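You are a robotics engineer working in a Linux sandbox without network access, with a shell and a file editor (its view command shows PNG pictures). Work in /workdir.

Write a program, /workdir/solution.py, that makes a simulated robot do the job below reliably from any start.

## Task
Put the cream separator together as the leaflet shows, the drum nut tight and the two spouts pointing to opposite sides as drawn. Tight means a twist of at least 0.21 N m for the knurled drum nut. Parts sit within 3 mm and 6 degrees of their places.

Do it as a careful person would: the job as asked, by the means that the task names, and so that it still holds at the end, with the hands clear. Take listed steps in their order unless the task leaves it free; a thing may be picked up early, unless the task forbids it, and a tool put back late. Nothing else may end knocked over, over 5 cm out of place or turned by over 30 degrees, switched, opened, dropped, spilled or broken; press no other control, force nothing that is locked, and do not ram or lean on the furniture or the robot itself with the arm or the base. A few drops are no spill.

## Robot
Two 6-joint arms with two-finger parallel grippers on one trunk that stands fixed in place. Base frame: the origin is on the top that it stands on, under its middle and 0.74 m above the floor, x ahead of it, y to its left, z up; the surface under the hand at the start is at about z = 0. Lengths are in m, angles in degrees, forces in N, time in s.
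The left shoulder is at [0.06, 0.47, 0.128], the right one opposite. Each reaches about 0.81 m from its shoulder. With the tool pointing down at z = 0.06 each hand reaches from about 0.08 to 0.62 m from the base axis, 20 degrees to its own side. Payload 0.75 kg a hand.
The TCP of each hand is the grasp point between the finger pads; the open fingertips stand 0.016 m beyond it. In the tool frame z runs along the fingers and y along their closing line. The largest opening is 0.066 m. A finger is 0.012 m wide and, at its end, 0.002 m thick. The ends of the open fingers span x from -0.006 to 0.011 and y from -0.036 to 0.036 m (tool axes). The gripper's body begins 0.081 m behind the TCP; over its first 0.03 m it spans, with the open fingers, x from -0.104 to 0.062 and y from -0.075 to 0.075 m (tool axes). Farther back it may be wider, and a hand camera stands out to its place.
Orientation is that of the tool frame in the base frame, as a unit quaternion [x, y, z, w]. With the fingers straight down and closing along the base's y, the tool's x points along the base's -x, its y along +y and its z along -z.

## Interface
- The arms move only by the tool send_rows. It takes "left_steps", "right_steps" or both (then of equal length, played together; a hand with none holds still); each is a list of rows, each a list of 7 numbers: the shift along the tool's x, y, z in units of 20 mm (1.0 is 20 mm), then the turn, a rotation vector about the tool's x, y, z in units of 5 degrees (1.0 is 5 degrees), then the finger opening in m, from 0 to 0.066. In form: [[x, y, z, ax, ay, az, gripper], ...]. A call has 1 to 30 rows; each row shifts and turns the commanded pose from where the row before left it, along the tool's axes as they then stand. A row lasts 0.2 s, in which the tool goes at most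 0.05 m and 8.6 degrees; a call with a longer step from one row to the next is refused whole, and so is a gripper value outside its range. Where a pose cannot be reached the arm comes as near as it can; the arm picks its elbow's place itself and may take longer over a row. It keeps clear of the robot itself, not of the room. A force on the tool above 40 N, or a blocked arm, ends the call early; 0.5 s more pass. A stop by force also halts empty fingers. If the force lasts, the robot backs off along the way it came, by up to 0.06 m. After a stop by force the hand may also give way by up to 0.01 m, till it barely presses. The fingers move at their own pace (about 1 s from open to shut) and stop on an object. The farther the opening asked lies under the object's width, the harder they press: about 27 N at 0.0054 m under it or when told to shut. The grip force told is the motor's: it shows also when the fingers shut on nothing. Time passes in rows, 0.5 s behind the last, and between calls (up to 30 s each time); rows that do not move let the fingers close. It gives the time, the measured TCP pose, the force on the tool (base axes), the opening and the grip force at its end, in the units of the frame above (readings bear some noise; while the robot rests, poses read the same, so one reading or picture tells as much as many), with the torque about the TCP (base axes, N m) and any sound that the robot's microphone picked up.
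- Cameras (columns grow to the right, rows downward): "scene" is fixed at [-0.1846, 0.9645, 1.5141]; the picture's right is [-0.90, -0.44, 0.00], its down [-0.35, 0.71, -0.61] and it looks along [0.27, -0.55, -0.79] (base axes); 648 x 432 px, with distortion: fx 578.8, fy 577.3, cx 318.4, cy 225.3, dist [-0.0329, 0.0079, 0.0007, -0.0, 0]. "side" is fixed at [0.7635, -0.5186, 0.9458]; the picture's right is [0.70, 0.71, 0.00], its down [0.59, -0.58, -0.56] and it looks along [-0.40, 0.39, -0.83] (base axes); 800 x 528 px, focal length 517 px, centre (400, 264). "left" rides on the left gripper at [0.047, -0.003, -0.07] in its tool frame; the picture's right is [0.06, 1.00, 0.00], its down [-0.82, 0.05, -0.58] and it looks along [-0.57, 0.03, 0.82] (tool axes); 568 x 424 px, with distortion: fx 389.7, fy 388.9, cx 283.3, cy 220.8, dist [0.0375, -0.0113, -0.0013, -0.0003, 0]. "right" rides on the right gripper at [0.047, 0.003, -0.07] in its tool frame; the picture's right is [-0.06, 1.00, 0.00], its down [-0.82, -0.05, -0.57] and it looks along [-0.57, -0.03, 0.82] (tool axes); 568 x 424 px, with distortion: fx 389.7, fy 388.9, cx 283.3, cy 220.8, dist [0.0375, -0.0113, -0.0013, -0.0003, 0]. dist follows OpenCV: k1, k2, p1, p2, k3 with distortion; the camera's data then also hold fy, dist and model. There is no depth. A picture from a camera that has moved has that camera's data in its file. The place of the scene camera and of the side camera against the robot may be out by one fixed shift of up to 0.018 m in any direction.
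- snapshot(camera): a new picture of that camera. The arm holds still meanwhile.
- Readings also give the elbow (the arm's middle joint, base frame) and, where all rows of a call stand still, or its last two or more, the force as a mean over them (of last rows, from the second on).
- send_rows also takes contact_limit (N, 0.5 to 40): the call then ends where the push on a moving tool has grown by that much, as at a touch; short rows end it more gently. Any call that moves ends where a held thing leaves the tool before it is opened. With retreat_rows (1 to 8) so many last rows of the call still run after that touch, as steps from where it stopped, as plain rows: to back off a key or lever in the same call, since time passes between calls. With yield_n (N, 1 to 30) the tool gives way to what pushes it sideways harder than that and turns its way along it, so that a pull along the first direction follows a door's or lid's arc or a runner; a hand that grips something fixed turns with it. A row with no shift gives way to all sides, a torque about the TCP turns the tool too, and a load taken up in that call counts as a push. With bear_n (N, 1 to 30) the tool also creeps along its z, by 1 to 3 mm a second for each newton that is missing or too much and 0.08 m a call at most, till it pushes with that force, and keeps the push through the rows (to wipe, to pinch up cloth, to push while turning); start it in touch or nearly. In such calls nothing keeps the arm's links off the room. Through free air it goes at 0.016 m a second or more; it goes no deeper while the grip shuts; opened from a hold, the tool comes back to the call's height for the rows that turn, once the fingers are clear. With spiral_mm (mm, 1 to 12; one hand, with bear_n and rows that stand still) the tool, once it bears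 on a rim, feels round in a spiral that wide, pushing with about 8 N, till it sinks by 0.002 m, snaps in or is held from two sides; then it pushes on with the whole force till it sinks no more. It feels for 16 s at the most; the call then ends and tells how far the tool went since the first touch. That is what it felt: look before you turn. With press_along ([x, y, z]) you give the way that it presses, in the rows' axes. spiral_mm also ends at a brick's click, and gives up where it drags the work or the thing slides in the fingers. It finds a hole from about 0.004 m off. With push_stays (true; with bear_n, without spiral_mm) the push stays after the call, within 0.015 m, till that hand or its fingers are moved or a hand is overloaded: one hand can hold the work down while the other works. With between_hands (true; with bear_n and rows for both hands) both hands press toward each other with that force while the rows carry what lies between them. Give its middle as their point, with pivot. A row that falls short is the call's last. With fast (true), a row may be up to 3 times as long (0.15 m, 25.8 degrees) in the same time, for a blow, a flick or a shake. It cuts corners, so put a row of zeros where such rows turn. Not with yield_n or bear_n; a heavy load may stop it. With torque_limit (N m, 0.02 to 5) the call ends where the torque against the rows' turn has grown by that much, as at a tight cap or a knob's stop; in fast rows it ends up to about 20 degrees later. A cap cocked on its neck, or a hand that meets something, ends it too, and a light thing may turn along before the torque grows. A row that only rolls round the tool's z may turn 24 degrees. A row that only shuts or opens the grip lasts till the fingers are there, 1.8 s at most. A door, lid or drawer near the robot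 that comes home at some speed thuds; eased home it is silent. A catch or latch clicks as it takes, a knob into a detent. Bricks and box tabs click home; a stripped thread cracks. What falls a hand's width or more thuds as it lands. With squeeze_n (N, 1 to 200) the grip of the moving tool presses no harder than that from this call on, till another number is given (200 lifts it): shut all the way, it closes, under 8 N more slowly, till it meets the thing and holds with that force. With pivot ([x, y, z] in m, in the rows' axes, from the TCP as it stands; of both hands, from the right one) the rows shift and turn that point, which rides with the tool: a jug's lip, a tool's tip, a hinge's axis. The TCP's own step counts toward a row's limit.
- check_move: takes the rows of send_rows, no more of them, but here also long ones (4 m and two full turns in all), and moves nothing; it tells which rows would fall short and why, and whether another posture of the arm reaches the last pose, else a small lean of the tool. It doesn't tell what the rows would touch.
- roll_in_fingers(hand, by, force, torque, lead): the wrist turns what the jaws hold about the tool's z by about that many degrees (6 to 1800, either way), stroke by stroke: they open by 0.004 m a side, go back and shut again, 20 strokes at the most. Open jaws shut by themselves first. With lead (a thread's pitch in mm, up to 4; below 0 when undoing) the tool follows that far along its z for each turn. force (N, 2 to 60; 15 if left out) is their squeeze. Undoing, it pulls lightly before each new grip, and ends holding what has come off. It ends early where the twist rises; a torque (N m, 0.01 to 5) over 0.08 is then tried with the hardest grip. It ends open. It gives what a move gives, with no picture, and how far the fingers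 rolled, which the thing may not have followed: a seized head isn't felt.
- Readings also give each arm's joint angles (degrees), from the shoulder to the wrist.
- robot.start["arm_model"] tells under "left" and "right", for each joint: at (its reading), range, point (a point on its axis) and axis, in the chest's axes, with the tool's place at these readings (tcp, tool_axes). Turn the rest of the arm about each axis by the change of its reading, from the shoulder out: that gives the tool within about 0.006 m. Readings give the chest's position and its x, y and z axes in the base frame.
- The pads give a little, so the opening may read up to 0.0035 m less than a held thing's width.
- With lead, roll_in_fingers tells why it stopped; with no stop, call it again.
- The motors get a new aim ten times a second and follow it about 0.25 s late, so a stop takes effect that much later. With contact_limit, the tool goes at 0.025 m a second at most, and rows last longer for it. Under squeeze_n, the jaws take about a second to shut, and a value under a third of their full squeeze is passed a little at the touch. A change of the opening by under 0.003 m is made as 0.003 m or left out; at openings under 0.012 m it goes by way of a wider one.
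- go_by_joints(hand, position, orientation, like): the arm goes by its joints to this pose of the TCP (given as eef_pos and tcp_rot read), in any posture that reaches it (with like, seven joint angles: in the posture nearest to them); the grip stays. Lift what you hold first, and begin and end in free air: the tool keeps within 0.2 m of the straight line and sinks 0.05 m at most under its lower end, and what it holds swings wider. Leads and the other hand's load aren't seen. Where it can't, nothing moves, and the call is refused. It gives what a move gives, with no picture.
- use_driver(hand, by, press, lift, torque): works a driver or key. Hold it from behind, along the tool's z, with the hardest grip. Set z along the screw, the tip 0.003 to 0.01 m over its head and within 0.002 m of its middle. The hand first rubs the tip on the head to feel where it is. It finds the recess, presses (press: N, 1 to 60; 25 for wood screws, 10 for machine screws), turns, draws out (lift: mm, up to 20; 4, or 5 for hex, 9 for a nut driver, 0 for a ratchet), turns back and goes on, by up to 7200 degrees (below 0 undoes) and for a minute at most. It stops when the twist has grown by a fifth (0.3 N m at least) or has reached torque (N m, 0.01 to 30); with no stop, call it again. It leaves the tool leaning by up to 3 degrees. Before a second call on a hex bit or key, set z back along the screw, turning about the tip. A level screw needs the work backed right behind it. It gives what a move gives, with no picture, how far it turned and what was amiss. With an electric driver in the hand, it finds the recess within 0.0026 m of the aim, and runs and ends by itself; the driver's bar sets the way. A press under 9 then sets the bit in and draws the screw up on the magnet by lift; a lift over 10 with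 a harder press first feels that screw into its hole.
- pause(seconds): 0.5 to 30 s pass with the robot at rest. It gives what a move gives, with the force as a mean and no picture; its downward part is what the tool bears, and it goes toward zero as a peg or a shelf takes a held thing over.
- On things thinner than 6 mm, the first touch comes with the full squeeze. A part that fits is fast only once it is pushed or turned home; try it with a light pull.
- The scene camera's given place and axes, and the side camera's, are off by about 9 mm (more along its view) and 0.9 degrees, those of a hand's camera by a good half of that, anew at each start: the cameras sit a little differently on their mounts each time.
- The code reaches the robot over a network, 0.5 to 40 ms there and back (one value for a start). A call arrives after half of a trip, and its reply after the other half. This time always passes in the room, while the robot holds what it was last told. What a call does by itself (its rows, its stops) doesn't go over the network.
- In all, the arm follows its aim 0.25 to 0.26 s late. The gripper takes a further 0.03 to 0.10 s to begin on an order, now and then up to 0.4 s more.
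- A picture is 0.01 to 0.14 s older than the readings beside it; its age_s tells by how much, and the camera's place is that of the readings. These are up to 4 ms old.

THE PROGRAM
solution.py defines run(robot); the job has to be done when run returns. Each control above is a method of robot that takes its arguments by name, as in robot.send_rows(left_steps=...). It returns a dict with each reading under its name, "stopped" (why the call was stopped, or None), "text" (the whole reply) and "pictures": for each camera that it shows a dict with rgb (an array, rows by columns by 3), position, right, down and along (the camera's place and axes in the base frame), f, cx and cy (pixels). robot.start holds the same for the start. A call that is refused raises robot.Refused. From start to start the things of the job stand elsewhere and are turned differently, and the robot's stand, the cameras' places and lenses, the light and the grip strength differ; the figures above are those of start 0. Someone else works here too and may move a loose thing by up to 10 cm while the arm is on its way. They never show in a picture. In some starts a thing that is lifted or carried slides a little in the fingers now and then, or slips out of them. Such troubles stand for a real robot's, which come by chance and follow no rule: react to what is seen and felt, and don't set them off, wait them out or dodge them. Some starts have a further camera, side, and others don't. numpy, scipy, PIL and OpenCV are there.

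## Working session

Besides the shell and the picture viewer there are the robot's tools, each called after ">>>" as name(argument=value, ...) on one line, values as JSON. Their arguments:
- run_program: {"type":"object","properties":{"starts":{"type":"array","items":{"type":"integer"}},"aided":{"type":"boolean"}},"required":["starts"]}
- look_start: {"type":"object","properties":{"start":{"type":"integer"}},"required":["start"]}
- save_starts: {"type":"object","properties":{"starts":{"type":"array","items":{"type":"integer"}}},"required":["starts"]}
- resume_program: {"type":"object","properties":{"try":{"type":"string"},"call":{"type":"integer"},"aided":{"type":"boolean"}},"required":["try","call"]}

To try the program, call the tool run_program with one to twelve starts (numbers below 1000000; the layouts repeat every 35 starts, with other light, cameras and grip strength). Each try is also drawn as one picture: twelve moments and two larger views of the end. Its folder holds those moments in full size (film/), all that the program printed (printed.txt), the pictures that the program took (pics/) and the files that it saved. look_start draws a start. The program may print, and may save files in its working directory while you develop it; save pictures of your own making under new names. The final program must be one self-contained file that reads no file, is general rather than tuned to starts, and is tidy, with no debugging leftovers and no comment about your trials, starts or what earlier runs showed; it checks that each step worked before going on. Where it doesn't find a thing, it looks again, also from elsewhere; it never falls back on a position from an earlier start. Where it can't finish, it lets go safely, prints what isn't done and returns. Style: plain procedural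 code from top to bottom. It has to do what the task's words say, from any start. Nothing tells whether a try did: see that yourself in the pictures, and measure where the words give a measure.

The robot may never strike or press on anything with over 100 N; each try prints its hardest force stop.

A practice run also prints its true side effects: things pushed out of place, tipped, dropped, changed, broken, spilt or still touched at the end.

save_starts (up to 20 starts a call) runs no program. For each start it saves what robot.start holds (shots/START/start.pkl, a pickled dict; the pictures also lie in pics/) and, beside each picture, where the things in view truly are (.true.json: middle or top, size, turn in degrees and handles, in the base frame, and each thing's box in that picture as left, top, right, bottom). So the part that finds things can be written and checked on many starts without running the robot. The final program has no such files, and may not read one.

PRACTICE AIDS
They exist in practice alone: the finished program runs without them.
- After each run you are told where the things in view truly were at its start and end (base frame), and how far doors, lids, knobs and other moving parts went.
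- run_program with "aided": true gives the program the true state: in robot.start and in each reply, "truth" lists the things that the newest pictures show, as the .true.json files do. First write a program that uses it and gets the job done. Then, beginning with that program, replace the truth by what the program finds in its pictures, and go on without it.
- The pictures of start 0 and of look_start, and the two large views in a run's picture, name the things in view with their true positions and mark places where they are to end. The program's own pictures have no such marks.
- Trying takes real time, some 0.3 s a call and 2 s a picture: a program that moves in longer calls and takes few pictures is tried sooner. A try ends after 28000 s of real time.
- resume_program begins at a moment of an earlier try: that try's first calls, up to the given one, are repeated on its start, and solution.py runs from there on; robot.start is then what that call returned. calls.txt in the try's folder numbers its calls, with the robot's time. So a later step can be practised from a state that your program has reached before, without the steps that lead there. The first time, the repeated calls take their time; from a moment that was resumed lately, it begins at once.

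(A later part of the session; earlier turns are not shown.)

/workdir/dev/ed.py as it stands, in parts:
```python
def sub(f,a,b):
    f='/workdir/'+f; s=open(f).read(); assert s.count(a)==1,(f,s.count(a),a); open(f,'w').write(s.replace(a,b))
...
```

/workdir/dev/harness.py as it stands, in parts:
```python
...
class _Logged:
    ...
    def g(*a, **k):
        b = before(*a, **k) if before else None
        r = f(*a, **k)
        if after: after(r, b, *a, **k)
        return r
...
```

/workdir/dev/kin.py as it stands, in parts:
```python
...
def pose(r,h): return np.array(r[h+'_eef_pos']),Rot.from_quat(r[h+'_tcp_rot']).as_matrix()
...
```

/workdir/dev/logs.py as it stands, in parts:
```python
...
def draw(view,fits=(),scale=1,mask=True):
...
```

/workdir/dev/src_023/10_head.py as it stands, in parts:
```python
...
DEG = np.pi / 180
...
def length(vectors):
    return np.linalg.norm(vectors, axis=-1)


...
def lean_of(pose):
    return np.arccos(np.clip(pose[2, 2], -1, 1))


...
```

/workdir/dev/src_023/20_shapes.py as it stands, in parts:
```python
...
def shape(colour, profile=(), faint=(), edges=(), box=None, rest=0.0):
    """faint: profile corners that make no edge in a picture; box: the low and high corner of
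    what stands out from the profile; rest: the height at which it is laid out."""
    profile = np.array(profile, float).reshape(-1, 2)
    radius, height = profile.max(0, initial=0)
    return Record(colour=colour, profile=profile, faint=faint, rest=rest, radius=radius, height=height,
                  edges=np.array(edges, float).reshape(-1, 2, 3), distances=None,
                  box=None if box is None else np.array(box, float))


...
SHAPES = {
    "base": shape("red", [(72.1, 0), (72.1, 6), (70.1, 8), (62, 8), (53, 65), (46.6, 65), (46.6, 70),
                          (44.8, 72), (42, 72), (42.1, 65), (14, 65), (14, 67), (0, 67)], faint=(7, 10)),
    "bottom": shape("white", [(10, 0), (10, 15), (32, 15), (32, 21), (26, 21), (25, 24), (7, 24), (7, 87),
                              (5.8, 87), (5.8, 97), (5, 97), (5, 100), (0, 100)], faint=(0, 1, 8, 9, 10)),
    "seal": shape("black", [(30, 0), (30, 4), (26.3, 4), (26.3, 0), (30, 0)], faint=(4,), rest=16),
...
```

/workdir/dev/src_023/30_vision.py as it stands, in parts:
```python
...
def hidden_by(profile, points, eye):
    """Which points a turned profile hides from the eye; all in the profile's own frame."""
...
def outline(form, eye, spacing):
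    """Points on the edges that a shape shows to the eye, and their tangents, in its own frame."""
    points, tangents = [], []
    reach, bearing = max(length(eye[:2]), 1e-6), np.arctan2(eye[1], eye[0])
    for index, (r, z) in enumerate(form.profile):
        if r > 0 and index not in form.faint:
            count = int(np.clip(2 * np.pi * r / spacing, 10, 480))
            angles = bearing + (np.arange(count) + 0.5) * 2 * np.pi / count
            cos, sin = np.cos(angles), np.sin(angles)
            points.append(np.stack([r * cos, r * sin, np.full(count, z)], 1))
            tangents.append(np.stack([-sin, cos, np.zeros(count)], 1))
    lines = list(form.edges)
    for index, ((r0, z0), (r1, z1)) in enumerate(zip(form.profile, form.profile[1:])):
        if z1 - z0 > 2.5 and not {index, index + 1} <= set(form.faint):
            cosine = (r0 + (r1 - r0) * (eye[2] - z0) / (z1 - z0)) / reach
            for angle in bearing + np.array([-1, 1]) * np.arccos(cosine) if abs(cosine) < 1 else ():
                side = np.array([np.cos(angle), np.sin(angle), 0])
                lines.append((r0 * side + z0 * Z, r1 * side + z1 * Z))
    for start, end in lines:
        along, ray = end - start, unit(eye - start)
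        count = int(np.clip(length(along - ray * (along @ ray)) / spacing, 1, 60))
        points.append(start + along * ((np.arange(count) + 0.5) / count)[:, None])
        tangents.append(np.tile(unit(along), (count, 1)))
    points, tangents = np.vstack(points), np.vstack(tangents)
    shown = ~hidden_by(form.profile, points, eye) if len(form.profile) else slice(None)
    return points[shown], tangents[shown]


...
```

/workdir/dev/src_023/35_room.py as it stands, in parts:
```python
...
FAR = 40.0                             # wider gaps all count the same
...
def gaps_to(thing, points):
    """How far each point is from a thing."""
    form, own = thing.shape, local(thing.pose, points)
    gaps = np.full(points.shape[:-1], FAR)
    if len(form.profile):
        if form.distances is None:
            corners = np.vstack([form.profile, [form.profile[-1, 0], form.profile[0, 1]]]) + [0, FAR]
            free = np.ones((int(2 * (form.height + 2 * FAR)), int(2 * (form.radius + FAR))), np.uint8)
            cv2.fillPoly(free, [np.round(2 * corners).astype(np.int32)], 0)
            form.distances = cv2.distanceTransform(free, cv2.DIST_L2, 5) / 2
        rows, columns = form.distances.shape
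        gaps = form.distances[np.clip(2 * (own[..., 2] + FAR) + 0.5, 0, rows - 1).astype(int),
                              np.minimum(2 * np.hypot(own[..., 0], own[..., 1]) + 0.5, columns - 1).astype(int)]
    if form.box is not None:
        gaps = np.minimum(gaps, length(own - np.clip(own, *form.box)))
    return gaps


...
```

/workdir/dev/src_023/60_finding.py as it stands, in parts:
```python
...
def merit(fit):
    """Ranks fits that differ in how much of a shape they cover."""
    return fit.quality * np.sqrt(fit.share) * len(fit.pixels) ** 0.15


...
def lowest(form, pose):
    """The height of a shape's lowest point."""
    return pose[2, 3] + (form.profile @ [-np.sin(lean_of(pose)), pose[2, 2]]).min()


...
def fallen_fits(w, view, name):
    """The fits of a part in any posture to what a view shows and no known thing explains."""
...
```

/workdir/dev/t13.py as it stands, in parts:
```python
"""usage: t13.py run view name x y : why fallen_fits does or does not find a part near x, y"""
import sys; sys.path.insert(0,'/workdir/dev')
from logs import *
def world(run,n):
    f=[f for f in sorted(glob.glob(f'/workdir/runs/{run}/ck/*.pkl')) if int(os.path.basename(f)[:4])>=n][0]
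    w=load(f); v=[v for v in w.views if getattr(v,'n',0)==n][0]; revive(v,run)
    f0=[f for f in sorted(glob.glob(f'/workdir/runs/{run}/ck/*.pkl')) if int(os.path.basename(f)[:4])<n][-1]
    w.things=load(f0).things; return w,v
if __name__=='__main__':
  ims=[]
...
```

```bash
cd /workdir; grep -h "FALLEN drop\|FALLEN [a-z ]*\[\|FALLEN recov" runs/023_start4[3-7]/notes.txt | grep -v "FALLEN stands" | cut -c1-170 | awk '!s[$3 $4 $5 $6 $7]++' | head -80
```

```text
48 99 FALLEN drop disc row 6 of 17 [454. 141. 115.]
59 158   FALLEN disc [452.39 196.94  22.06] lean [20.75 25.24] axis [0.36 0.44 0.82] low 7.52
54 107 FALLEN drop float row 4 of 9 [449. -72. 162.]
72 151 FALLEN recovered float gone [524. -92.   0.]
94 191 FALLEN drop disc row 2 of 15 [351. 243.  73.]
101 224   FALLEN disc [295.89 229.24  20.08] lean [23.87  6.27] axis [ 0.42  0.11 -0.9 ] low 0.58
112 247 FALLEN recovered disc gone [350. 205.  21.]
132 285 FALLEN drop bottom row 6 of 11 [ 376. -104.  122.]
158 371 FALLEN drop disc row 4 of 18 [366. 212.  70.]
185 477 FALLEN recovered disc gone [370. 127.  21.]
202 508 FALLEN drop skim spout row 12 of 27 [ 375. -179.  106.]
209 526   FALLEN skim spout [ 365.28 -203.57   50.11] lean [-10.45 -56.33] axis [-0.18 -0.98  0.  ] low -0.89
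237 626 FALLEN drop disc row 3 of 9 [411.  16. 146.]
244 651   FALLEN disc [403.12  45.58  -1.06] lean [-0.28 -0.2 ] axis [-0. -0.  1.] low -1.21
248 673   FALLEN disc [ 593.93 -156.44   17.17] lean [-52.23   0.11] axis [-0.91  0.   -0.41] low -6.77
51 103 FALLEN drop disc row 9 of 15 [437.  15. 162.]
58 132   FALLEN disc [323.15  32.67  14.86] lean [-0.13 -0.27] axis [-0. -0. -1.] low -0.21
68 152 FALLEN recovered disc gone [336. 245.  21.]
89 188 FALLEN drop seal row 4 of 9 [361. -53. 150.]
96 206   FALLEN seal [290.94 -45.9    0.11] lean [0.09 0.04] axis [0. 0. 1.] low 0.06
105 221 FALLEN recovered seal gone [291. -46.   0.]
125 258 FALLEN drop disc row 8 of 17 [444. 126. 127.]
170 390 FALLEN drop tap row 6 of 15 [ 513. -221.  156.]
177 410   FALLEN tap [ 524.38 -271.57    5.79] lean [ 6.05 56.81] axis [0.11 0.99 0.08] low -0.71
82 143 FALLEN drop distributor row 6 of 17 [341. 143. 173.]
89 173   FALLEN distributor [401.77 240.32  32.53] lean [-51.04 -20.95] axis [-0.89 -0.37 -0.27] low 7.97
105 225   FALLEN disc [458.97 104.18  -0.03] lean [0.66 0.25] axis [0.01 0.   1.  ] low -0.35
138 279 FALLEN recovered disc gone [361. 344.  21.]
161 320 FALLEN drop nut row 3 of 10 [302. -18. 101.]
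178 346 FALLEN recovered nut gone [216. -90.   0.]
206 414   FALLEN disc [383.2  318.79  19.52] lean [ 17.94 -21.09] axis [ 0.31 -0.37  0.88] low 7.2
217 434 FALLEN recovered disc gone [382. 319.  21.]
241 475 FALLEN drop cream spout row 4 of 10 [454. -85. 132.]
63 141   FALLEN disc [269.75 349.83  22.2 ] lean [ 24.65 -23.21] axis [ 0.43 -0.41  0.81] low 7.13
72 156 FALLEN recovered disc gone [269. 350.  23.]
91 189 FALLEN drop top disc row 6 of 12 [369.  -9. 149.]
98 211   FALLEN top disc [471.57  -8.8   23.75] lean [-50.77   0.08] axis [-0.89  0.   -0.46] low 0.36
120 264   FALLEN top disc [451.98 226.75  33.27] lean [-10.8  -0.5] axis [-0.19 -0.01 -0.98] low 7.98
157 374 FALLEN recovered disc gone [257. 284.  21.]
179 412 FALLEN drop hood row 5 of 9 [321. -47. 179.]
193 468   FALLEN hood [692.26 204.59  45.09] lean [-50.7    3.32] axis [-0.88  0.06 -0.46] low 0.45
234 594 FALLEN drop bottom row 5 of 15 [ 388. -159.   81.]
245 632   FALLEN bottom [ 427.28 -139.62   36.2 ] lean [32.52 43.47] axis [ 0.57  0.76 -0.32] low -0.84
```

```bash
cd /workdir; for s in 020_start11:225 020_start15:204 020_start17:278 020_start19:102 020_start23:31 022_start33:471 022_start34:534 023_start48:41; do r=${s%:*}; n=${s#*:}; echo "== $r"; head -$n runs/$r/notes.txt | grep PLAN | tail -1 | cut -c1-150; sed -n "$((n-3)),$((n+14))p" runs/$r/notes.txt | grep -v "view\|CHECKP" | cut -c1-200; done
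```

```text
== 020_start11
121 219 PLAN nut [177. -73.   0.] ('right', 'tilt', 28, 'pick', 30, 'place', 51, 'cost', 6.0) cpu 0.34
245 508   height 0.44 -> 0.86 [  0.28  -1.54 154.86] lean [-0.13  0.01]
246 509   fingers (0, 14) width 31.0 force 13.2
247 514   reply send_rows stopped in row 17 (right hand): the held thing left the tool; the commanded pose is now the measured one
247 514 MISHAP stopped in row 17 (right hand): the held thing left the tool; the commanded pose is now the measured one
248 516   fingers (48,) width 48.3 force 0.0
266 541 MISHAP the nut is not found
== 020_start15
112 216 PLAN nut [ 362. -198.    0.] ('right', 'tilt', 14, 'pick', 15, 'place', 49, 'cost', 2.9) cpu 0.31
226 483   height 2.95 -> 3.14 [  0.08  -1.52 157.14] lean [0.07 0.82]
227 485   fingers (0, 14) width 30.4 force 11.6
228 488   reply send_rows stopped in row 10 (right hand): the held thing left the tool; the commanded pose is now the measured one
228 488 MISHAP stopped in row 10 (right hand): the held thing left the tool; the commanded pose is now the measured one
229 490   fingers (48,) width 47.6 force 0.0
248 517 MISHAP the nut is not found
== 020_start17
152 271 PLAN nut [168.  15.   0.] ('left', 'tilt', 21, 'pick', -75, 'place', -52, 'cost', 3.5) cpu 0.29
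312 605   height -0.13 -> 0.41 [ -0.18   0.07 154.41] lean [-0.41  0.23]
313 606   fingers (0, 14) width 31.3 force 12.2
314 611   reply send_rows stopped in row 14 (left hand): the held thing left the tool; the commanded pose is now the measured one
314 611 MISHAP stopped in row 14 (left hand): the held thing left the tool; the commanded pose is now the measured one
315 612   fingers (48,) width 48.3 force 0.0
333 639 MISHAP the nut is not found
== 020_start19
140 248 PLAN nut [322. 116.   0.] ('right', 'tilt', 28, 'pick', 60, 'place', 52, 'cost', 4.7) cpu 0.2
149 265   settle 1 first [1.45 0.71 1.94] end [ 1.06 -0.09 -0.07] [-0.07 -0.07 -0.2 ]
150 267   fingers (0, 14) width 31.3 force 12.3
152 271   reply send_rows stopped in row 7 (right hand): the held thing left the tool; the commanded pose is now the measured one
152 271 MISHAP stopped in row 7 (right hand): the held thing left the tool; the commanded pose is now the measured one
153 273   fingers (48,) width 47.6 force 0.0
157 278 PLAN nut [377.  64.   0.] ('left', 'tilt', 35, 'pick', -15, 'place', -54, 'cost', 9.9) cpu 0.55
166 295   settle 1 first [ 0.85  1.44 -0.53] end [-0.48  0.17 -0.96] [-0.2   0.38  0.45]
167 297   fingers (0, 14) width 31.3 force 11.9
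170 302   held left q 0.87 share 0.74 change [-1.18  0.27 -1.03] [-0.17 -0.06  0.11] fit-hold [-0.11  0.18  0.25] lean [-0.01 -0.41] w 31.3
175 313   settle 4 first [ 0.93 -0.35 -2.25] end [-0.04  0.11 -0.11] [ 0.15 -0.09  0.01]
== 020_start23
45 82 PLAN skim spout [ 266. -274.    0.] ('right', 'tilt', 0, 'pick', 68, 'place', 9, 'cost', 0.5) cpu 0.2
53 96   settle 1 first [-1.37  0.55 -0.89] end [-0.19 -0.01 -0.69] [ 0.16  0.11 -0.13]
54 97   fingers (0, 200) width 5.5 force 32.9
56 102   reply send_rows stopped in row 11 (right hand): the held thing left the tool; the commanded pose is now the measured one
56 102 MISHAP stopped in row 11 (right hand): the held thing left the tool; the commanded pose is now the measured one
57 103   fingers (24,) width 24.2 force 0.0
75 132 MISHAP the skim spout is not found
== 022_start33
510 907 PLAN skim spout standing [ 271. -188.    0.] lean 0 ('right', '', 'tilt', 21, 'place', 26, 'cost', 23.7) cpu 0.59
515 916   settle 0 first [-0.9  -0.44 -0.19] end [-0.9  -0.44 -0.19] [ 0.19  0.25 -0.01]
516 918   fingers (0, 200) width 5.7 force 33.6
517 920   reply send_rows stopped in row 5 (right hand): the held thing left the tool; the commanded pose is now the measured one
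517 920 MISHAP stopped in row 5 (right hand): the held thing left the tool
518 921   fingers (24,) width 23.9 force 0.0
522 928   FALLEN? skim spout 522 0 cpu 0.56
526 933   yaw skim spout True 0.0 -> -95.44
526 933 PLAN skim spout standing [ 265. -189.    0.] lean 0 ('right', '', 'tilt', 7, 'place', -14, 'cost', 20.8) cpu 0.56
528 938   yaw skim spout True -95.44 -> -94.37
534 948   settle 3 first [ 0.16 -1.55 -0.29] end [-0.73  0.72 -0.12] [ 0.2  -0.08 -0.04]
535 948   fingers (0, 200) width 5.5 force 33.4
== 022_start34
574 1050 PLAN bowl standing [ 463. -457.    0.] lean 0 ('right', '', 'tilt', 7, 'place', 88, 'cost', 0.9) cpu 0.2
584 1071   settle 2 first [0.99 0.76 0.31] end [ 0.06 -0.45  0.38] [ 0.06 -0.17 -0.15]
585 1072   fingers (0, 200) width 1.3 force 30.3
586 1075   reply send_rows stopped in row 7 (right hand): the held thing left the tool; the commanded pose is now the measured one
586 1075 MISHAP stopped in row 7 (right hand): the held thing left the tool
587 1076   fingers (24,) width 24.1 force 0.0
591 1082   FALLEN? bowl 591 0 cpu 4.12
593 1088 PLAN bowl standing [ 469. -457.    0.] lean 0 ('right', '', 'tilt', 7, 'place', 88, 'cost', 0.4) cpu 0.21
598 1096   settle 0 first [ 0.21 -0.45 -0.72] end [ 0.21 -0.45 -0.72] [ 0.37  0.38 -0.06]
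599 1097   fingers (0, 200) width 1.3 force 29.8
602 1105   held right q 0.84 share 0.39 change [0.22 1.32 1.54] [-1.3   0.49 -0.07] fit-hold [-0.24 -0.14  0.38] lean [1.2  0.48] w 1.3
== 023_start48
54 118 PLAN bottom standing [ 148. -115.    0.] lean 0 ('right', '', 'tilt', 14, 'place', 49, 'cost', 0.9) cpu 0.04
59 126   settle 0 first [-0.02 -0.1   0.46] end [-0.02 -0.1   0.46] [ 0.08 -0.04  0.11]
60 127   fingers (0, 200) width 13.0 force 30.0
62 131   reply send_rows stopped in row 7 (right hand): the held thing left the tool; the commanded pose is now the measured one
62 131 MISHAP stopped in row 7 (right hand): the held thing left the tool
63 132   fingers (40,) width 40.0 force 0.1
67 139   FALLEN? bottom 67 0 cpu 12.68
69 154 PLAN bottom standing [235. -72.   0.] lean 0 ('right', '', 'tilt', 14, 'place', 49, 'cost', 0.9) cpu 0.03
74 162   settle 0 first [-0.81 -0.11  0.63] end [-0.81 -0.11  0.63] [ 0.09  0.25 -0.43]
75 163   fingers (0, 200) width 13.0 force 30.1
78 167   held right q 0.82 share 0.67 change [-0.71  0.23 -1.13] [-0.09  0.28  0.03] fit-hold [-0.22 -0.18  0.74] lean [0.51 0.32] w 13.0
```

View /workdir/start0/pics/000_side.png

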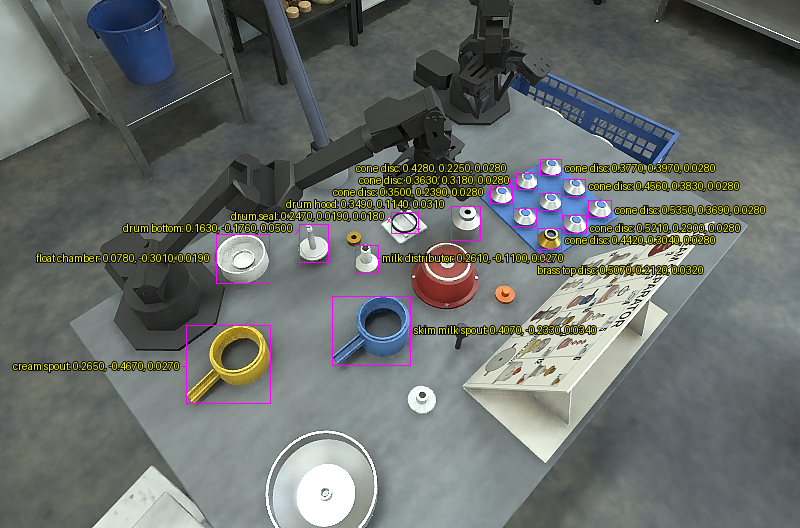

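```bash
cd /workdir; for s in 43 44 45 47 48 49 50 51 52 63 71; do echo "== $s"; grep -h "FALLEN drop\|  FALLEN [a-z ]*\[\|FALLEN recov\|MISHAP\|PUT DOWN\|ASIDE" runs/023_start$s/notes.txt | grep -v "DROPPED\|MISHAP dropped" | sed 's/lean \[[^]]*\]//; s/cpu.*//' | cut -c1-130 | awk '{k=$3 $4 $5 $6 $7 $8; if (s[k]++<2) print}' | head -24; done
```

```text
== 43
48 99 FALLEN drop disc row 6 of 17 [454. 141. 115.]
59 158   FALLEN disc [452.39 196.94  22.06]  axis [0.36 0.44 0.82] low 7.52
69 176 MISHAP a place is out of reach
== 44
54 107 FALLEN drop float row 4 of 9 [449. -72. 162.]
72 151 FALLEN recovered float gone [524. -92.   0.]
78 163   PUT DOWN float [240.  60.   0.]
94 191 FALLEN drop disc row 2 of 15 [351. 243.  73.]
101 224   FALLEN disc [295.89 229.24  20.08]  axis [ 0.42  0.11 -0.9 ] low 0.58
112 247 FALLEN recovered disc gone [350. 205.  21.]
118 259   PUT DOWN disc [330. 283.  21.]
132 285 FALLEN drop bottom row 6 of 11 [ 376. -104.  122.]
147 335 MISHAP the bottom is not found
158 371 FALLEN drop disc row 4 of 18 [366. 212.  70.]
185 477 FALLEN recovered disc gone [370. 127.  21.]
191 488   PUT DOWN disc [370. 127.  21.]
202 508 FALLEN drop skim spout row 12 of 27 [ 375. -179.  106.]
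209 526   FALLEN skim spout [ 365.28 -203.57   50.11]  axis [-0.18 -0.98  0.  ] low -0.89
213 536 MISHAP the skim spout has been turned
215 538 MISHAP the skim spout has been turned
237 626 FALLEN drop disc row 3 of 9 [411.  16. 146.]
244 651   FALLEN disc [403.12  45.58  -1.06]  axis [-0. -0.  1.] low -1.21
248 673   FALLEN disc [ 593.93 -156.44   17.17]  axis [-0.91  0.   -0.41] low -6.77
248 673 PLAN disc loose [403.  46.  -1.] lean 0 ('left', 'ASIDE', 'tilt', 0, 'place', 0, 'cost', 2.8) 
264 702   PUT DOWN disc [350. 205.  21.]
280 730 MISHAP the disc is not seen in the hand
284 733 MISHAP a place is out of reach
== 45
51 103 FALLEN drop disc row 9 of 15 [437.  15. 162.]
58 132   FALLEN disc [323.15  32.67  14.86]  axis [-0. -0. -1.] low -0.21
68 152 FALLEN recovered disc gone [336. 245.  21.]
74 163   PUT DOWN disc [336. 325.  21.]
89 188 FALLEN drop seal row 4 of 9 [361. -53. 150.]
96 206   FALLEN seal [290.94 -45.9    0.11]  axis [0. 0. 1.] low 0.06
105 221 FALLEN recovered seal gone [291. -46.   0.]
111 232   PUT DOWN seal [180.  60.   0.]
125 258 FALLEN drop disc row 8 of 17 [444. 126. 127.]
153 362 FALLEN recovered disc gone [336. 165.  21.]
159 372   PUT DOWN disc [336. 165.  21.]
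170 390 FALLEN drop tap row 6 of 15 [ 513. -221.  156.]
177 410   FALLEN tap [ 524.38 -271.57    5.79]  axis [0.11 0.99 0.08] low -0.71
177 410 PLAN tap loose [ 524. -272.    6.] lean 86 ('right', 'ASIDE', 'tilt', -63, 'place', 0, 'cost', 10.0) 
186 430 MISHAP a part cannot be put right
187 431 MISHAP a part cannot be put right
== 47
56 108 FALLEN drop disc row 2 of 16 [321. 274. 109.]
63 141   FALLEN disc [269.75 349.83  22.2 ]  axis [ 0.43 -0.41  0.81] low 7.13
72 156 FALLEN recovered disc gone [269. 350.  23.]
78 169   PUT DOWN disc [253. 364.  21.]
91 189 FALLEN drop top disc row 6 of 12 [369.  -9. 149.]
98 211   FALLEN top disc [471.57  -8.8   23.75]  axis [-0.89  0.   -0.46] low 0.36
98 211 PLAN top disc loose [472.  -9.  24.] lean 118 ('left', 'ASIDE', 'tilt', -77, 'place', 0, 'cost', 33.5) 
113 245   PUT DOWN top disc [420. 211.  44.]
113 245 PLAN top disc loose [420. 211.  44.] lean 118 ('left', 'ASIDE', 'tilt', -49, 'place', 0, 'cost', 14.4) 
116 248 MISHAP the top disc is not where it was
120 264   FALLEN top disc [451.98 226.75  33.27]  axis [-0.19 -0.01 -0.98] low 7.98
120 264 MISHAP the top disc is out of reach
130 283 FALLEN drop disc row 6 of 16 [367. 142. 165.]
157 374 FALLEN recovered disc gone [257. 284.  21.]
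163 386   PUT DOWN disc [253. 363.  21.]
179 412 FALLEN drop hood row 5 of 9 [321. -47. 179.]
193 468   FALLEN hood [692.26 204.59  45.09]  axis [-0.88  0.06 -0.46] low 0.45
193 468 PLAN hood loose [692. 205.  45.] lean 118 ('left', 'ASIDE', 'tilt', -77, 'place', 0, 'cost', 30.5) 
207 502   PUT DOWN hood [120. 120.  45.]
207 502 PLAN hood loose [120. 120.  45.] lean 118 ('left', 'ASIDE', 'tilt', 84, 'place', 0, 'cost', 29.3) 
211 511 MISHAP the hood is not where it was
223 572 MISHAP the hood is not found
234 594 FALLEN drop bottom row 5 of 15 [ 388. -159.   81.]
245 632   FALLEN bottom [ 427.28 -139.62   36.2 ]  axis [ 0.57  0.76 -0.32] low -0.84
== 48
47 94 FALLEN drop bottom row 2 of 12 [ 181. -110.   49.]
62 131 MISHAP stopped in row 7 (right hand): the held thing left the tool
78 167 FALLEN recovered bottom gone [234. -72.   0.]
84 179   PUT DOWN bottom [270.   0.   0.]
99 205 FALLEN drop disc row 5 of 15 [416.  92.  95.]
106 230   FALLEN disc [403.33 132.66   7.46]  axis [-0.04 -0.31  0.95] low -0.49
120 254 FALLEN recovered disc gone [403. 134.   8.]
126 265   PUT DOWN disc [364. 174.  21.]
143 293 FALLEN drop float row 3 of 8 [445. -74. 162.]
158 337 MISHAP the float is not found
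170 361 FALLEN drop disc row 7 of 16 [414.  54. 109.]
177 388   FALLEN disc [405.6  104.44  -0.33]  axis [-0. -0.  1.] low -0.44
177 388 PLAN disc loose [406. 104.  -0.] lean 0 ('left', 'ASIDE', 'tilt', 0, 'place', 0, 'cost', 2.0) 
194 415   PUT DOWN disc [364. 174.  21.]
205 432 FALLEN recovered disc gone [364. 175.  21.]
225 471 FALLEN drop bowl row 8 of 16 [ 493. -237.  161.]
232 489   FALLEN bowl [ 477.22 -338.75    0.62]  axis [-0. -0.  1.] low 0.4
239 500 MISHAP there is no clear way
240 503 MISHAP there is no clear way
246 517 FALLEN recovered bowl gone [ 478. -338.    0.]
255 542   PUT DOWN bowl [ 120. -120.    0.]
269 567 FALLEN drop disc row 6 of 16 [412.  76.  99.]
276 596   FALLEN disc [407.15 104.36  -0.39]  axis [-0.   -0.01  1.  ] low -0.6
276 596 PLAN disc loose [407. 104.  -0.] lean 0 ('left', 'ASIDE', 'tilt', 0, 'place', 0, 'cost', 2.1) 
== 49
53 104 FALLEN drop disc row 2 of 15 [401. 256.  88.]
70 156 FALLEN recovered disc gone [338. 259.  21.]
76 168   PUT DOWN disc [337. 339.  21.]
90 190 FALLEN drop tap row 3 of 10 [ 493. -114.  145.]
97 208   FALLEN tap [ 564.42 -178.8     2.48]  axis [0.42 0.9  0.1 ] low -3.0
97 208 PLAN tap loose [ 564. -179.    2.] lean 84 ('right', 'ASIDE', 'tilt', 91, 'place', 0, 'cost', 68.8) 
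116 248   PUT DOWN tap [180.  90.   0.]
127 267 FALLEN recovered tap gone [180.  92.   0.]
133 278   PUT DOWN disc [359. 281.  21.]
138 285 MISHAP the disc cannot be looked at
158 369 MISHAP the disc is not in the fingers
164 403   FALLEN disc [368.12 320.69   8.63]  axis [-0.   -0.01  1.  ] low 8.46
164 403 PLAN disc loose [368. 321.   9.] lean 0 ('left', 'ASIDE', 'tilt', 0, 'place', 0, 'cost', 7.1) 
174 421 MISHAP a part cannot be put right
175 422 MISHAP a part cannot be put right
== 50
54 107 FALLEN drop nut row 5 of 11 [ 371. -106.  202.]
61 122   FALLEN nut [ 430.47 -304.79   33.26]  axis [ 0.79 -0.14  0.6 ] low 20.47
63 126 MISHAP the nut is not where it was
67 140   FALLEN nut [ 457.83 -313.52    8.42]  axis [ 0.75 -0.15  0.64] low -3.85
67 140 PLAN cream spout standing [ 456. -221.    0.] lean 0 ('right', 'ASIDE', 'tilt', 0, 'place', 0, 'cost', 0.2) 
74 152 MISHAP a part cannot be put right
75 153 MISHAP a part cannot be put right
== 51
61 112 FALLEN drop disc row 5 of 15 [405.  98.  96.]
68 150   FALLEN disc [227.81 -33.54   8.85]  axis [-0.39  0.77 -0.5 ] low -14.07
68 150 PLAN disc loose [228. -34.   9.] lean 120 ('left', 'ASIDE', 'tilt', -91, 'place', 0, 'cost', 51.8) 
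70 153 MISHAP the disc is not where it was
90 245 FALLEN recovered disc gone [369. 262.  21.]
96 257   PUT DOWN disc [351. 184.  21.]
112 284 FALLEN drop cream spout row 6 of 10 [423. -91. 172.]
121 309   FALLEN cream spout [ 539.16 -328.43    4.93]  axis [-0.06 -0.07  1.  ] low 0.41
130 321 MISHAP there is no clear way
131 324 MISHAP there is no clear way
== 52
67 125 FALLEN drop hood row 6 of 11 [409.  96. 194.]
78 172   FALLEN hood [421.4  188.8   62.25]  axis [-0.  0. -1.] low 0.2
78 172 MISHAP the hood is out of reach
86 186 FALLEN drop disc row 5 of 12 [406. 131. 149.]
113 283 FALLEN recovered disc gone [308. 393.  21.]
119 295   PUT DOWN disc [302. 313.  21.]
127 307 MISHAP the float is not where it was
131 314 MISHAP there is no clear way
135 319 MISHAP there is no clear way
148 380   FALLEN disc [221.17 216.74  -0.01]  axis [ 0.01 -0.    1.  ] low -0.23
148 380 PLAN disc loose [221. 217.  -0.] lean 0 ('left', 'ASIDE', 'tilt', 0, 'place', 0, 'cost', 1.9) 
164 406   PUT DOWN disc [308. 393.  21.]
175 422 FALLEN drop disc row 3 of 14 [400. 276. 117.]
195 470 FALLEN recovered disc gone [301. 312.  21.]
201 482   PUT DOWN disc [301. 312.  21.]
213 500 FALLEN drop distributor row 7 of 17 [495. 240. 119.]
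224 546   FALLEN distributor [514.6  310.73   5.11]  axis [ 0.18 -0.01  0.98] low 0.51
233 560 FALLEN recovered distributor gone [513. 311.   5.]
239 570   PUT DOWN disc [760. -10.  21.]
239 570 MISHAP the disc cannot be looked at
251 586 FALLEN recovered distributor gone [302. 149.   1.]
257 596   PUT DOWN distributor [300. 150.   0.]
268 612 FALLEN drop disc row 4 of 12 [398. 158. 139.]
275 636   FALLEN disc [377.2  215.17  -0.32]  axis [-0. -0.  1.] low -0.42
== 63
53 100 FALLEN drop tap row 4 of 10 [473. -77. 177.]
60 117   FALLEN tap [ 523.41 -103.42    6.19]  axis [-0.5   0.86  0.08] low 0.25
60 117 MISHAP the tap is out of reach
71 145 FALLEN drop disc row 6 of 15 [484. 131. 118.]
89 199 FALLEN recovered disc gone [438. 278.  21.]
95 211   PUT DOWN disc [432. 359.  21.]
107 230 FALLEN drop distributor row 4 of 8 [431. -67. 168.]
118 271   FALLEN distributor [549.73 -13.72  25.47]  axis [-0.68 -0.68 -0.28] low 0.93
118 271 PLAN distributor loose [550. -14.  25.] lean 106 ('right', 'ASIDE', 'tilt', -91, 'place', 0, 'cost', 86.1) 
132 303   PUT DOWN distributor [  90. -150.   25.]
132 303 PLAN distributor loose [  90. -150.   25.] lean 106 ('right', 'ASIDE', 'tilt', -56, 'place', 0, 'cost', 13.7) 
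147 332   PUT DOWN distributor [  90. -150.   -0.]
160 352 FALLEN recovered distributor gone [  88. -150.    1.]
166 363   PUT DOWN distributor [330.  60.   0.]
181 391 FALLEN drop disc row 9 of 15 [462.  21. 154.]
205 465 FALLEN recovered disc gone [442. 198.  21.]
211 477   PUT DOWN disc [442. 198.  21.]
225 501 FALLEN drop seal row 4 of 8 [391. -68. 170.]
240 554   FALLEN seal [253.59 -99.56   8.77]  axis [0.2  0.22 0.96] low -0.1
250 570 FALLEN recovered seal gone [254. -99.   9.]
256 584   PUT DOWN seal [120. -90.   0.]
277 636 FALLEN drop disc row 3 of 14 [486. 162.  84.]
284 666   FALLEN disc [476.14 195.23  19.66]  axis [ 0.48 -0.07  0.87] low 7.29
295 684 FALLEN recovered disc gone [476. 196.  20.]
== 71
83 158 FALLEN drop disc row 10 of 16 [428.  21. 173.]
94 210   FALLEN disc [432.77  76.14  -0.53]  axis [-0.  0.  1.] low -0.56
94 210 PLAN disc loose [433.  76.  -1.] lean 0 ('left', 'ASIDE', 'tilt', 0, 'place', 0, 'cost', 3.2) 
110 238   PUT DOWN disc [264. 336.  21.]
122 258 FALLEN recovered disc gone [263. 336.  21.]
128 270   PUT DOWN disc [264. 336.  21.]
138 284 MISHAP the bottom is not where it was
142 290 MISHAP the bottom is not where it was
152 307 FALLEN drop bottom row 3 of 11 [307. -53.  80.]
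165 355 MISHAP the bottom is not found
176 390 MISHAP stopped in row 1 (left hand): the held thing left the tool
181 396 MISHAP the disc is not where it was
185 422   FALLEN disc [267.85 338.4   26.22]  axis [-0.64 -0.37  0.68] low 7.52
194 440 FALLEN drop disc row 6 of 16 [382. 118. 137.]
211 488 FALLEN recovered disc gone [274. 257.  21.]
232 524 FALLEN drop nut row 5 of 12 [ 423. -186.  137.]
250 558 FALLEN recovered nut gone [ 343. -296.    0.]
256 569   PUT DOWN nut [300.  60.   0.]
271 597 FALLEN drop disc row 7 of 18 [376. 171. 126.]
294 684 FALLEN recovered disc gone [285. 178.  21.]
300 696   PUT DOWN disc [285. 178.  21.]
312 714 FALLEN drop float row 4 of 8 [429. -68. 189.]
324 755 MISHAP the float is not found
```

```bash
cd /workdir; cat dev/ed.py; python - <<'E'
import sys; sys.path.insert(0,'dev')
from ed import *
sub('src/20_shapes.py','''    radius, height = profile.max(0, initial=0)
    return Record(colour=colour, profile=profile, faint=faint, rest=rest, radius=radius, height=height,
                  edges=np.array(edges, float).reshape(-1, 2, 3), distances=None,
                  box=None if box is None else np.array(box, float))''','''    radius, height = profile.max(0, initial=0)
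    closed = np.vstack([profile, profile[-1:] * [1, 0], profile[:1]])
    return Record(colour=colour, profile=profile, closed=closed, faint=faint, rest=rest, radius=radius, height=height,
                  edges=np.array(edges, float).reshape(-1, 2, 3), distances=None,
                  box=None if box is None else np.array(box, float))''')
sub('src/30_vision.py','~hidden_by(form.profile, points, eye) if','~hidden_by(form.closed, points, eye) if')
sub('src/35_room.py','''            corners = np.vstack([form.profile, [form.profile[-1, 0], form.profile[0, 1]]]) + [0, FAR]
''','')
sub('src/35_room.py','np.round(2 * corners)','np.round(2 * (form.closed + [0, FAR]))')
E
for s in 43 44 45 46 47 48 49 50 51 52 63 71; do grep -h "FALLEN drop\|FALLEN?" runs/023_start$s/notes.txt | awk -v s=$s '{ if ($4=="drop") printf "\n%s drop %s %s: ", s, $1, $5; else { for(i=4;i<=NF;i++) if ($i ~ /^[0-9]+$/) { printf "%s(%s) ", $i, $(i+1); break } } }'; done | cut -c1-150
```

```text
def sub(f,a,b):
    f='/workdir/'+f; s=open(f).read(); assert s.count(a)==1,(f,s.count(a),a); open(f,'w').write(s.replace(a,b))
def redo(f,name,text):
    import re
    f='/workdir/'+f; s=open(f).read(); m=re.search(r'^def '+name+r'\(.*?(?=^\S|\Z)',s[:],re.S|re.M)
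    a=s.index('def '+name+'(') if s.startswith('def '+name+'(') else s.index('\ndef '+name+'(')+1
    m=re.search(r'\n\n\n(?=\S)',s[a:]); b=a+m.start() if m else len(s.rstrip('\n'))
    open(f,'w').write(s[:a]+text.strip('\n')+s[b:] if text.strip() else s[:a-3]+s[b:])

43 drop 48 disc: 53(6) 57(9) 
44 drop 54 float: 59(5) 
44 drop 94 disc: 99(8) 
44 drop 132 bottom: 137(3) 141(0) 143(1) 147(0) 
44 drop 158 disc: 163(13) 167(14) 171(0) 
44 drop 202 skim: 207(5) 219(1) 223(2) 227(13) 
44 drop 237 disc: 242(12) 246(5) 
45 drop 51 disc: 56(13) 
45 drop 89 seal: 94(10) 
45 drop 125 disc: 130(8) 134(8) 138(8) 
45 drop 170 tap: 175(14) 
46 drop 82 distributor: 87(3) 
46 drop 98 disc: 103(5) 
46 drop 161 nut: 166(0) 
46 drop 199 disc: 204(8) 
46 drop 241 cream: 246(0) 
47 drop 56 disc: 61(5) 
47 drop 91 top: 96(10) 118(7) 
47 drop 130 disc: 135(4) 139(7) 143(4) 
47 drop 179 hood: 184(2) 188(0) 191(4) 213(0) 215(3) 219(0) 221(1) 
47 drop 234 bottom: 239(15) 243(6) 
48 drop 47 bottom: 52(0) 67(0) 
48 drop 99 disc: 104(8) 
48 drop 143 float: 148(0) 150(0) 152(3) 156(2) 
48 drop 170 disc: 175(9) 
48 drop 225 bowl: 230(11) 
48 drop 269 disc: 274(8) 
49 drop 53 disc: 58(0) 
49 drop 90 tap: 95(8) 138(7) 140(1) 145(4) 162(6) 
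50 drop 54 nut: 59(7) 65(9) 
51 drop 61 disc: 66(1) 72(1) 76(1) 80(0) 
51 drop 112 cream: 117(0) 119(3) 
52 drop 67 hood: 72(3) 76(8) 
52 drop 86 disc: 91(7) 95(9) 99(3) 142(3) 146(5) 
52 drop 175 disc: 180(2) 
52 drop 213 distributor: 218(2) 222(8) 
52 drop 268 disc: 273(10) 
63 drop 53 tap: 58(7) 
63 drop 71 disc: 76(3) 
63 drop 107 distributor: 112(3) 116(5) 
63 drop 181 disc: 186(5) 190(3) 
63 drop 225 seal: 230(5) 234(10) 238(12) 261(0) 
63 drop 277 disc: 282(5) 
71 drop 83 disc: 88(11) 92(7) 
71 drop 152 bottom: 157(1) 161(0) 163(0) 165(0) 183(9) 
71 drop 194 disc: 199(0) 
71 drop 232 nut: 237(7) 
71 drop 271 disc: 276(0) 278(2) 282(0) 
71 drop 312 float: 317(0) 319(0) 322(0) 324(0) 
```

```bash
cd /workdir; cat > dev/t14.py <<'E'
"""usage: t14.py out run,view,name ... : overlays of fallen_fits"""
import sys; sys.path.insert(0,'/workdir/dev')
from t13 import *
from multiprocessing import Pool
def one(spec):
    run,n,name=spec.split(',')[:3]; w,view=world('023_start'+run,int(n)); t=time.time()
    F=fallen_fits(w,view,name); t=time.time()-t; form=SHAPES[name]; keep=[]
    for f in F:
        if all(length((f.pose-g.pose)[:3,3])>form.radius for g in keep): keep.append(f)
    txt=f'{spec} {t:.0f}s '+' | '.join(f'{f.pose[:3,3].round()} lean {lean_of(f.pose)/DEG:.0f} q{f.quality:.2f} sh{f.share:.2f} low{lowest(form,f.pose):.0f} m{merit(f):.2f}' for f in keep[:3])
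    im=draw(view,[(f.pixels,str(i),[(0,255,0),(0,0,255),(255,0,0)][i]) for i,f in enumerate(keep[:3])],1,False)
    cv2.putText(im,spec,(5,15),0,.5,(0,255,255),1); return txt,im
if __name__=='__main__':
    R=Pool(2).map(one,sys.argv[2:],1)
    for t,_ in R: print(t)
    ims=[im for _,im in R]; ims+=[0*ims[0]]*(-len(ims)%3)
    cv2.imwrite(f'/workdir/dev/v/{sys.argv[1]}.png',np.vstack([np.hstack(ims[i:i+3]) for i in range(0,len(ims),3)]))
E
OMP_NUM_THREADS=1 python dev/t14.py a 44,163,disc 44,167,disc 45,130,disc 45,134,disc 47,135,disc 47,139,disc 51,66,disc 51,72,disc 52,91,disc
```

```text
44,163,disc 19s [381. 228.  23.] lean 171 q0.83 sh0.99 low6 m1.63 | [296. 227.  19.] lean 156 q0.93 sh0.73 low-0 m1.50
44,167,disc 22s [296. 228.  20.] lean 154 q1.00 sh0.85 low1 m1.77 | [383. 228.  21.] lean 170 q0.90 sh0.93 low4 m1.68
45,130,disc 20s [324.  50.  24.] lean 153 q0.77 sh1.00 low4 m1.48 | [586. -14.  25.] lean 58 q0.65 sh0.79 low4 m1.07
45,134,disc 21s [184.  75.  44.] lean 154 q0.78 sh0.76 low24 m1.31 | [205. -37.  33.] lean 122 q0.83 sh0.62 low11 m1.25
47,135,disc 15s [453. 228.  32.] lean 169 q0.89 sh0.62 low15 m1.29
47,139,disc 18s [453. 227.  32.] lean 170 q0.94 sh0.69 low14 m1.48 | [141.  -1.  21.] lean 130 q0.67 sh0.54 low0 m0.89
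51,66,disc 18s [225. -30.  16.] lean 121 q0.62 sh0.90 low-6 m1.16
51,72,disc 17s 
52,91,disc 16s [422. 189.  28.] lean 115 q0.71 sh0.77 low4 m1.19
```

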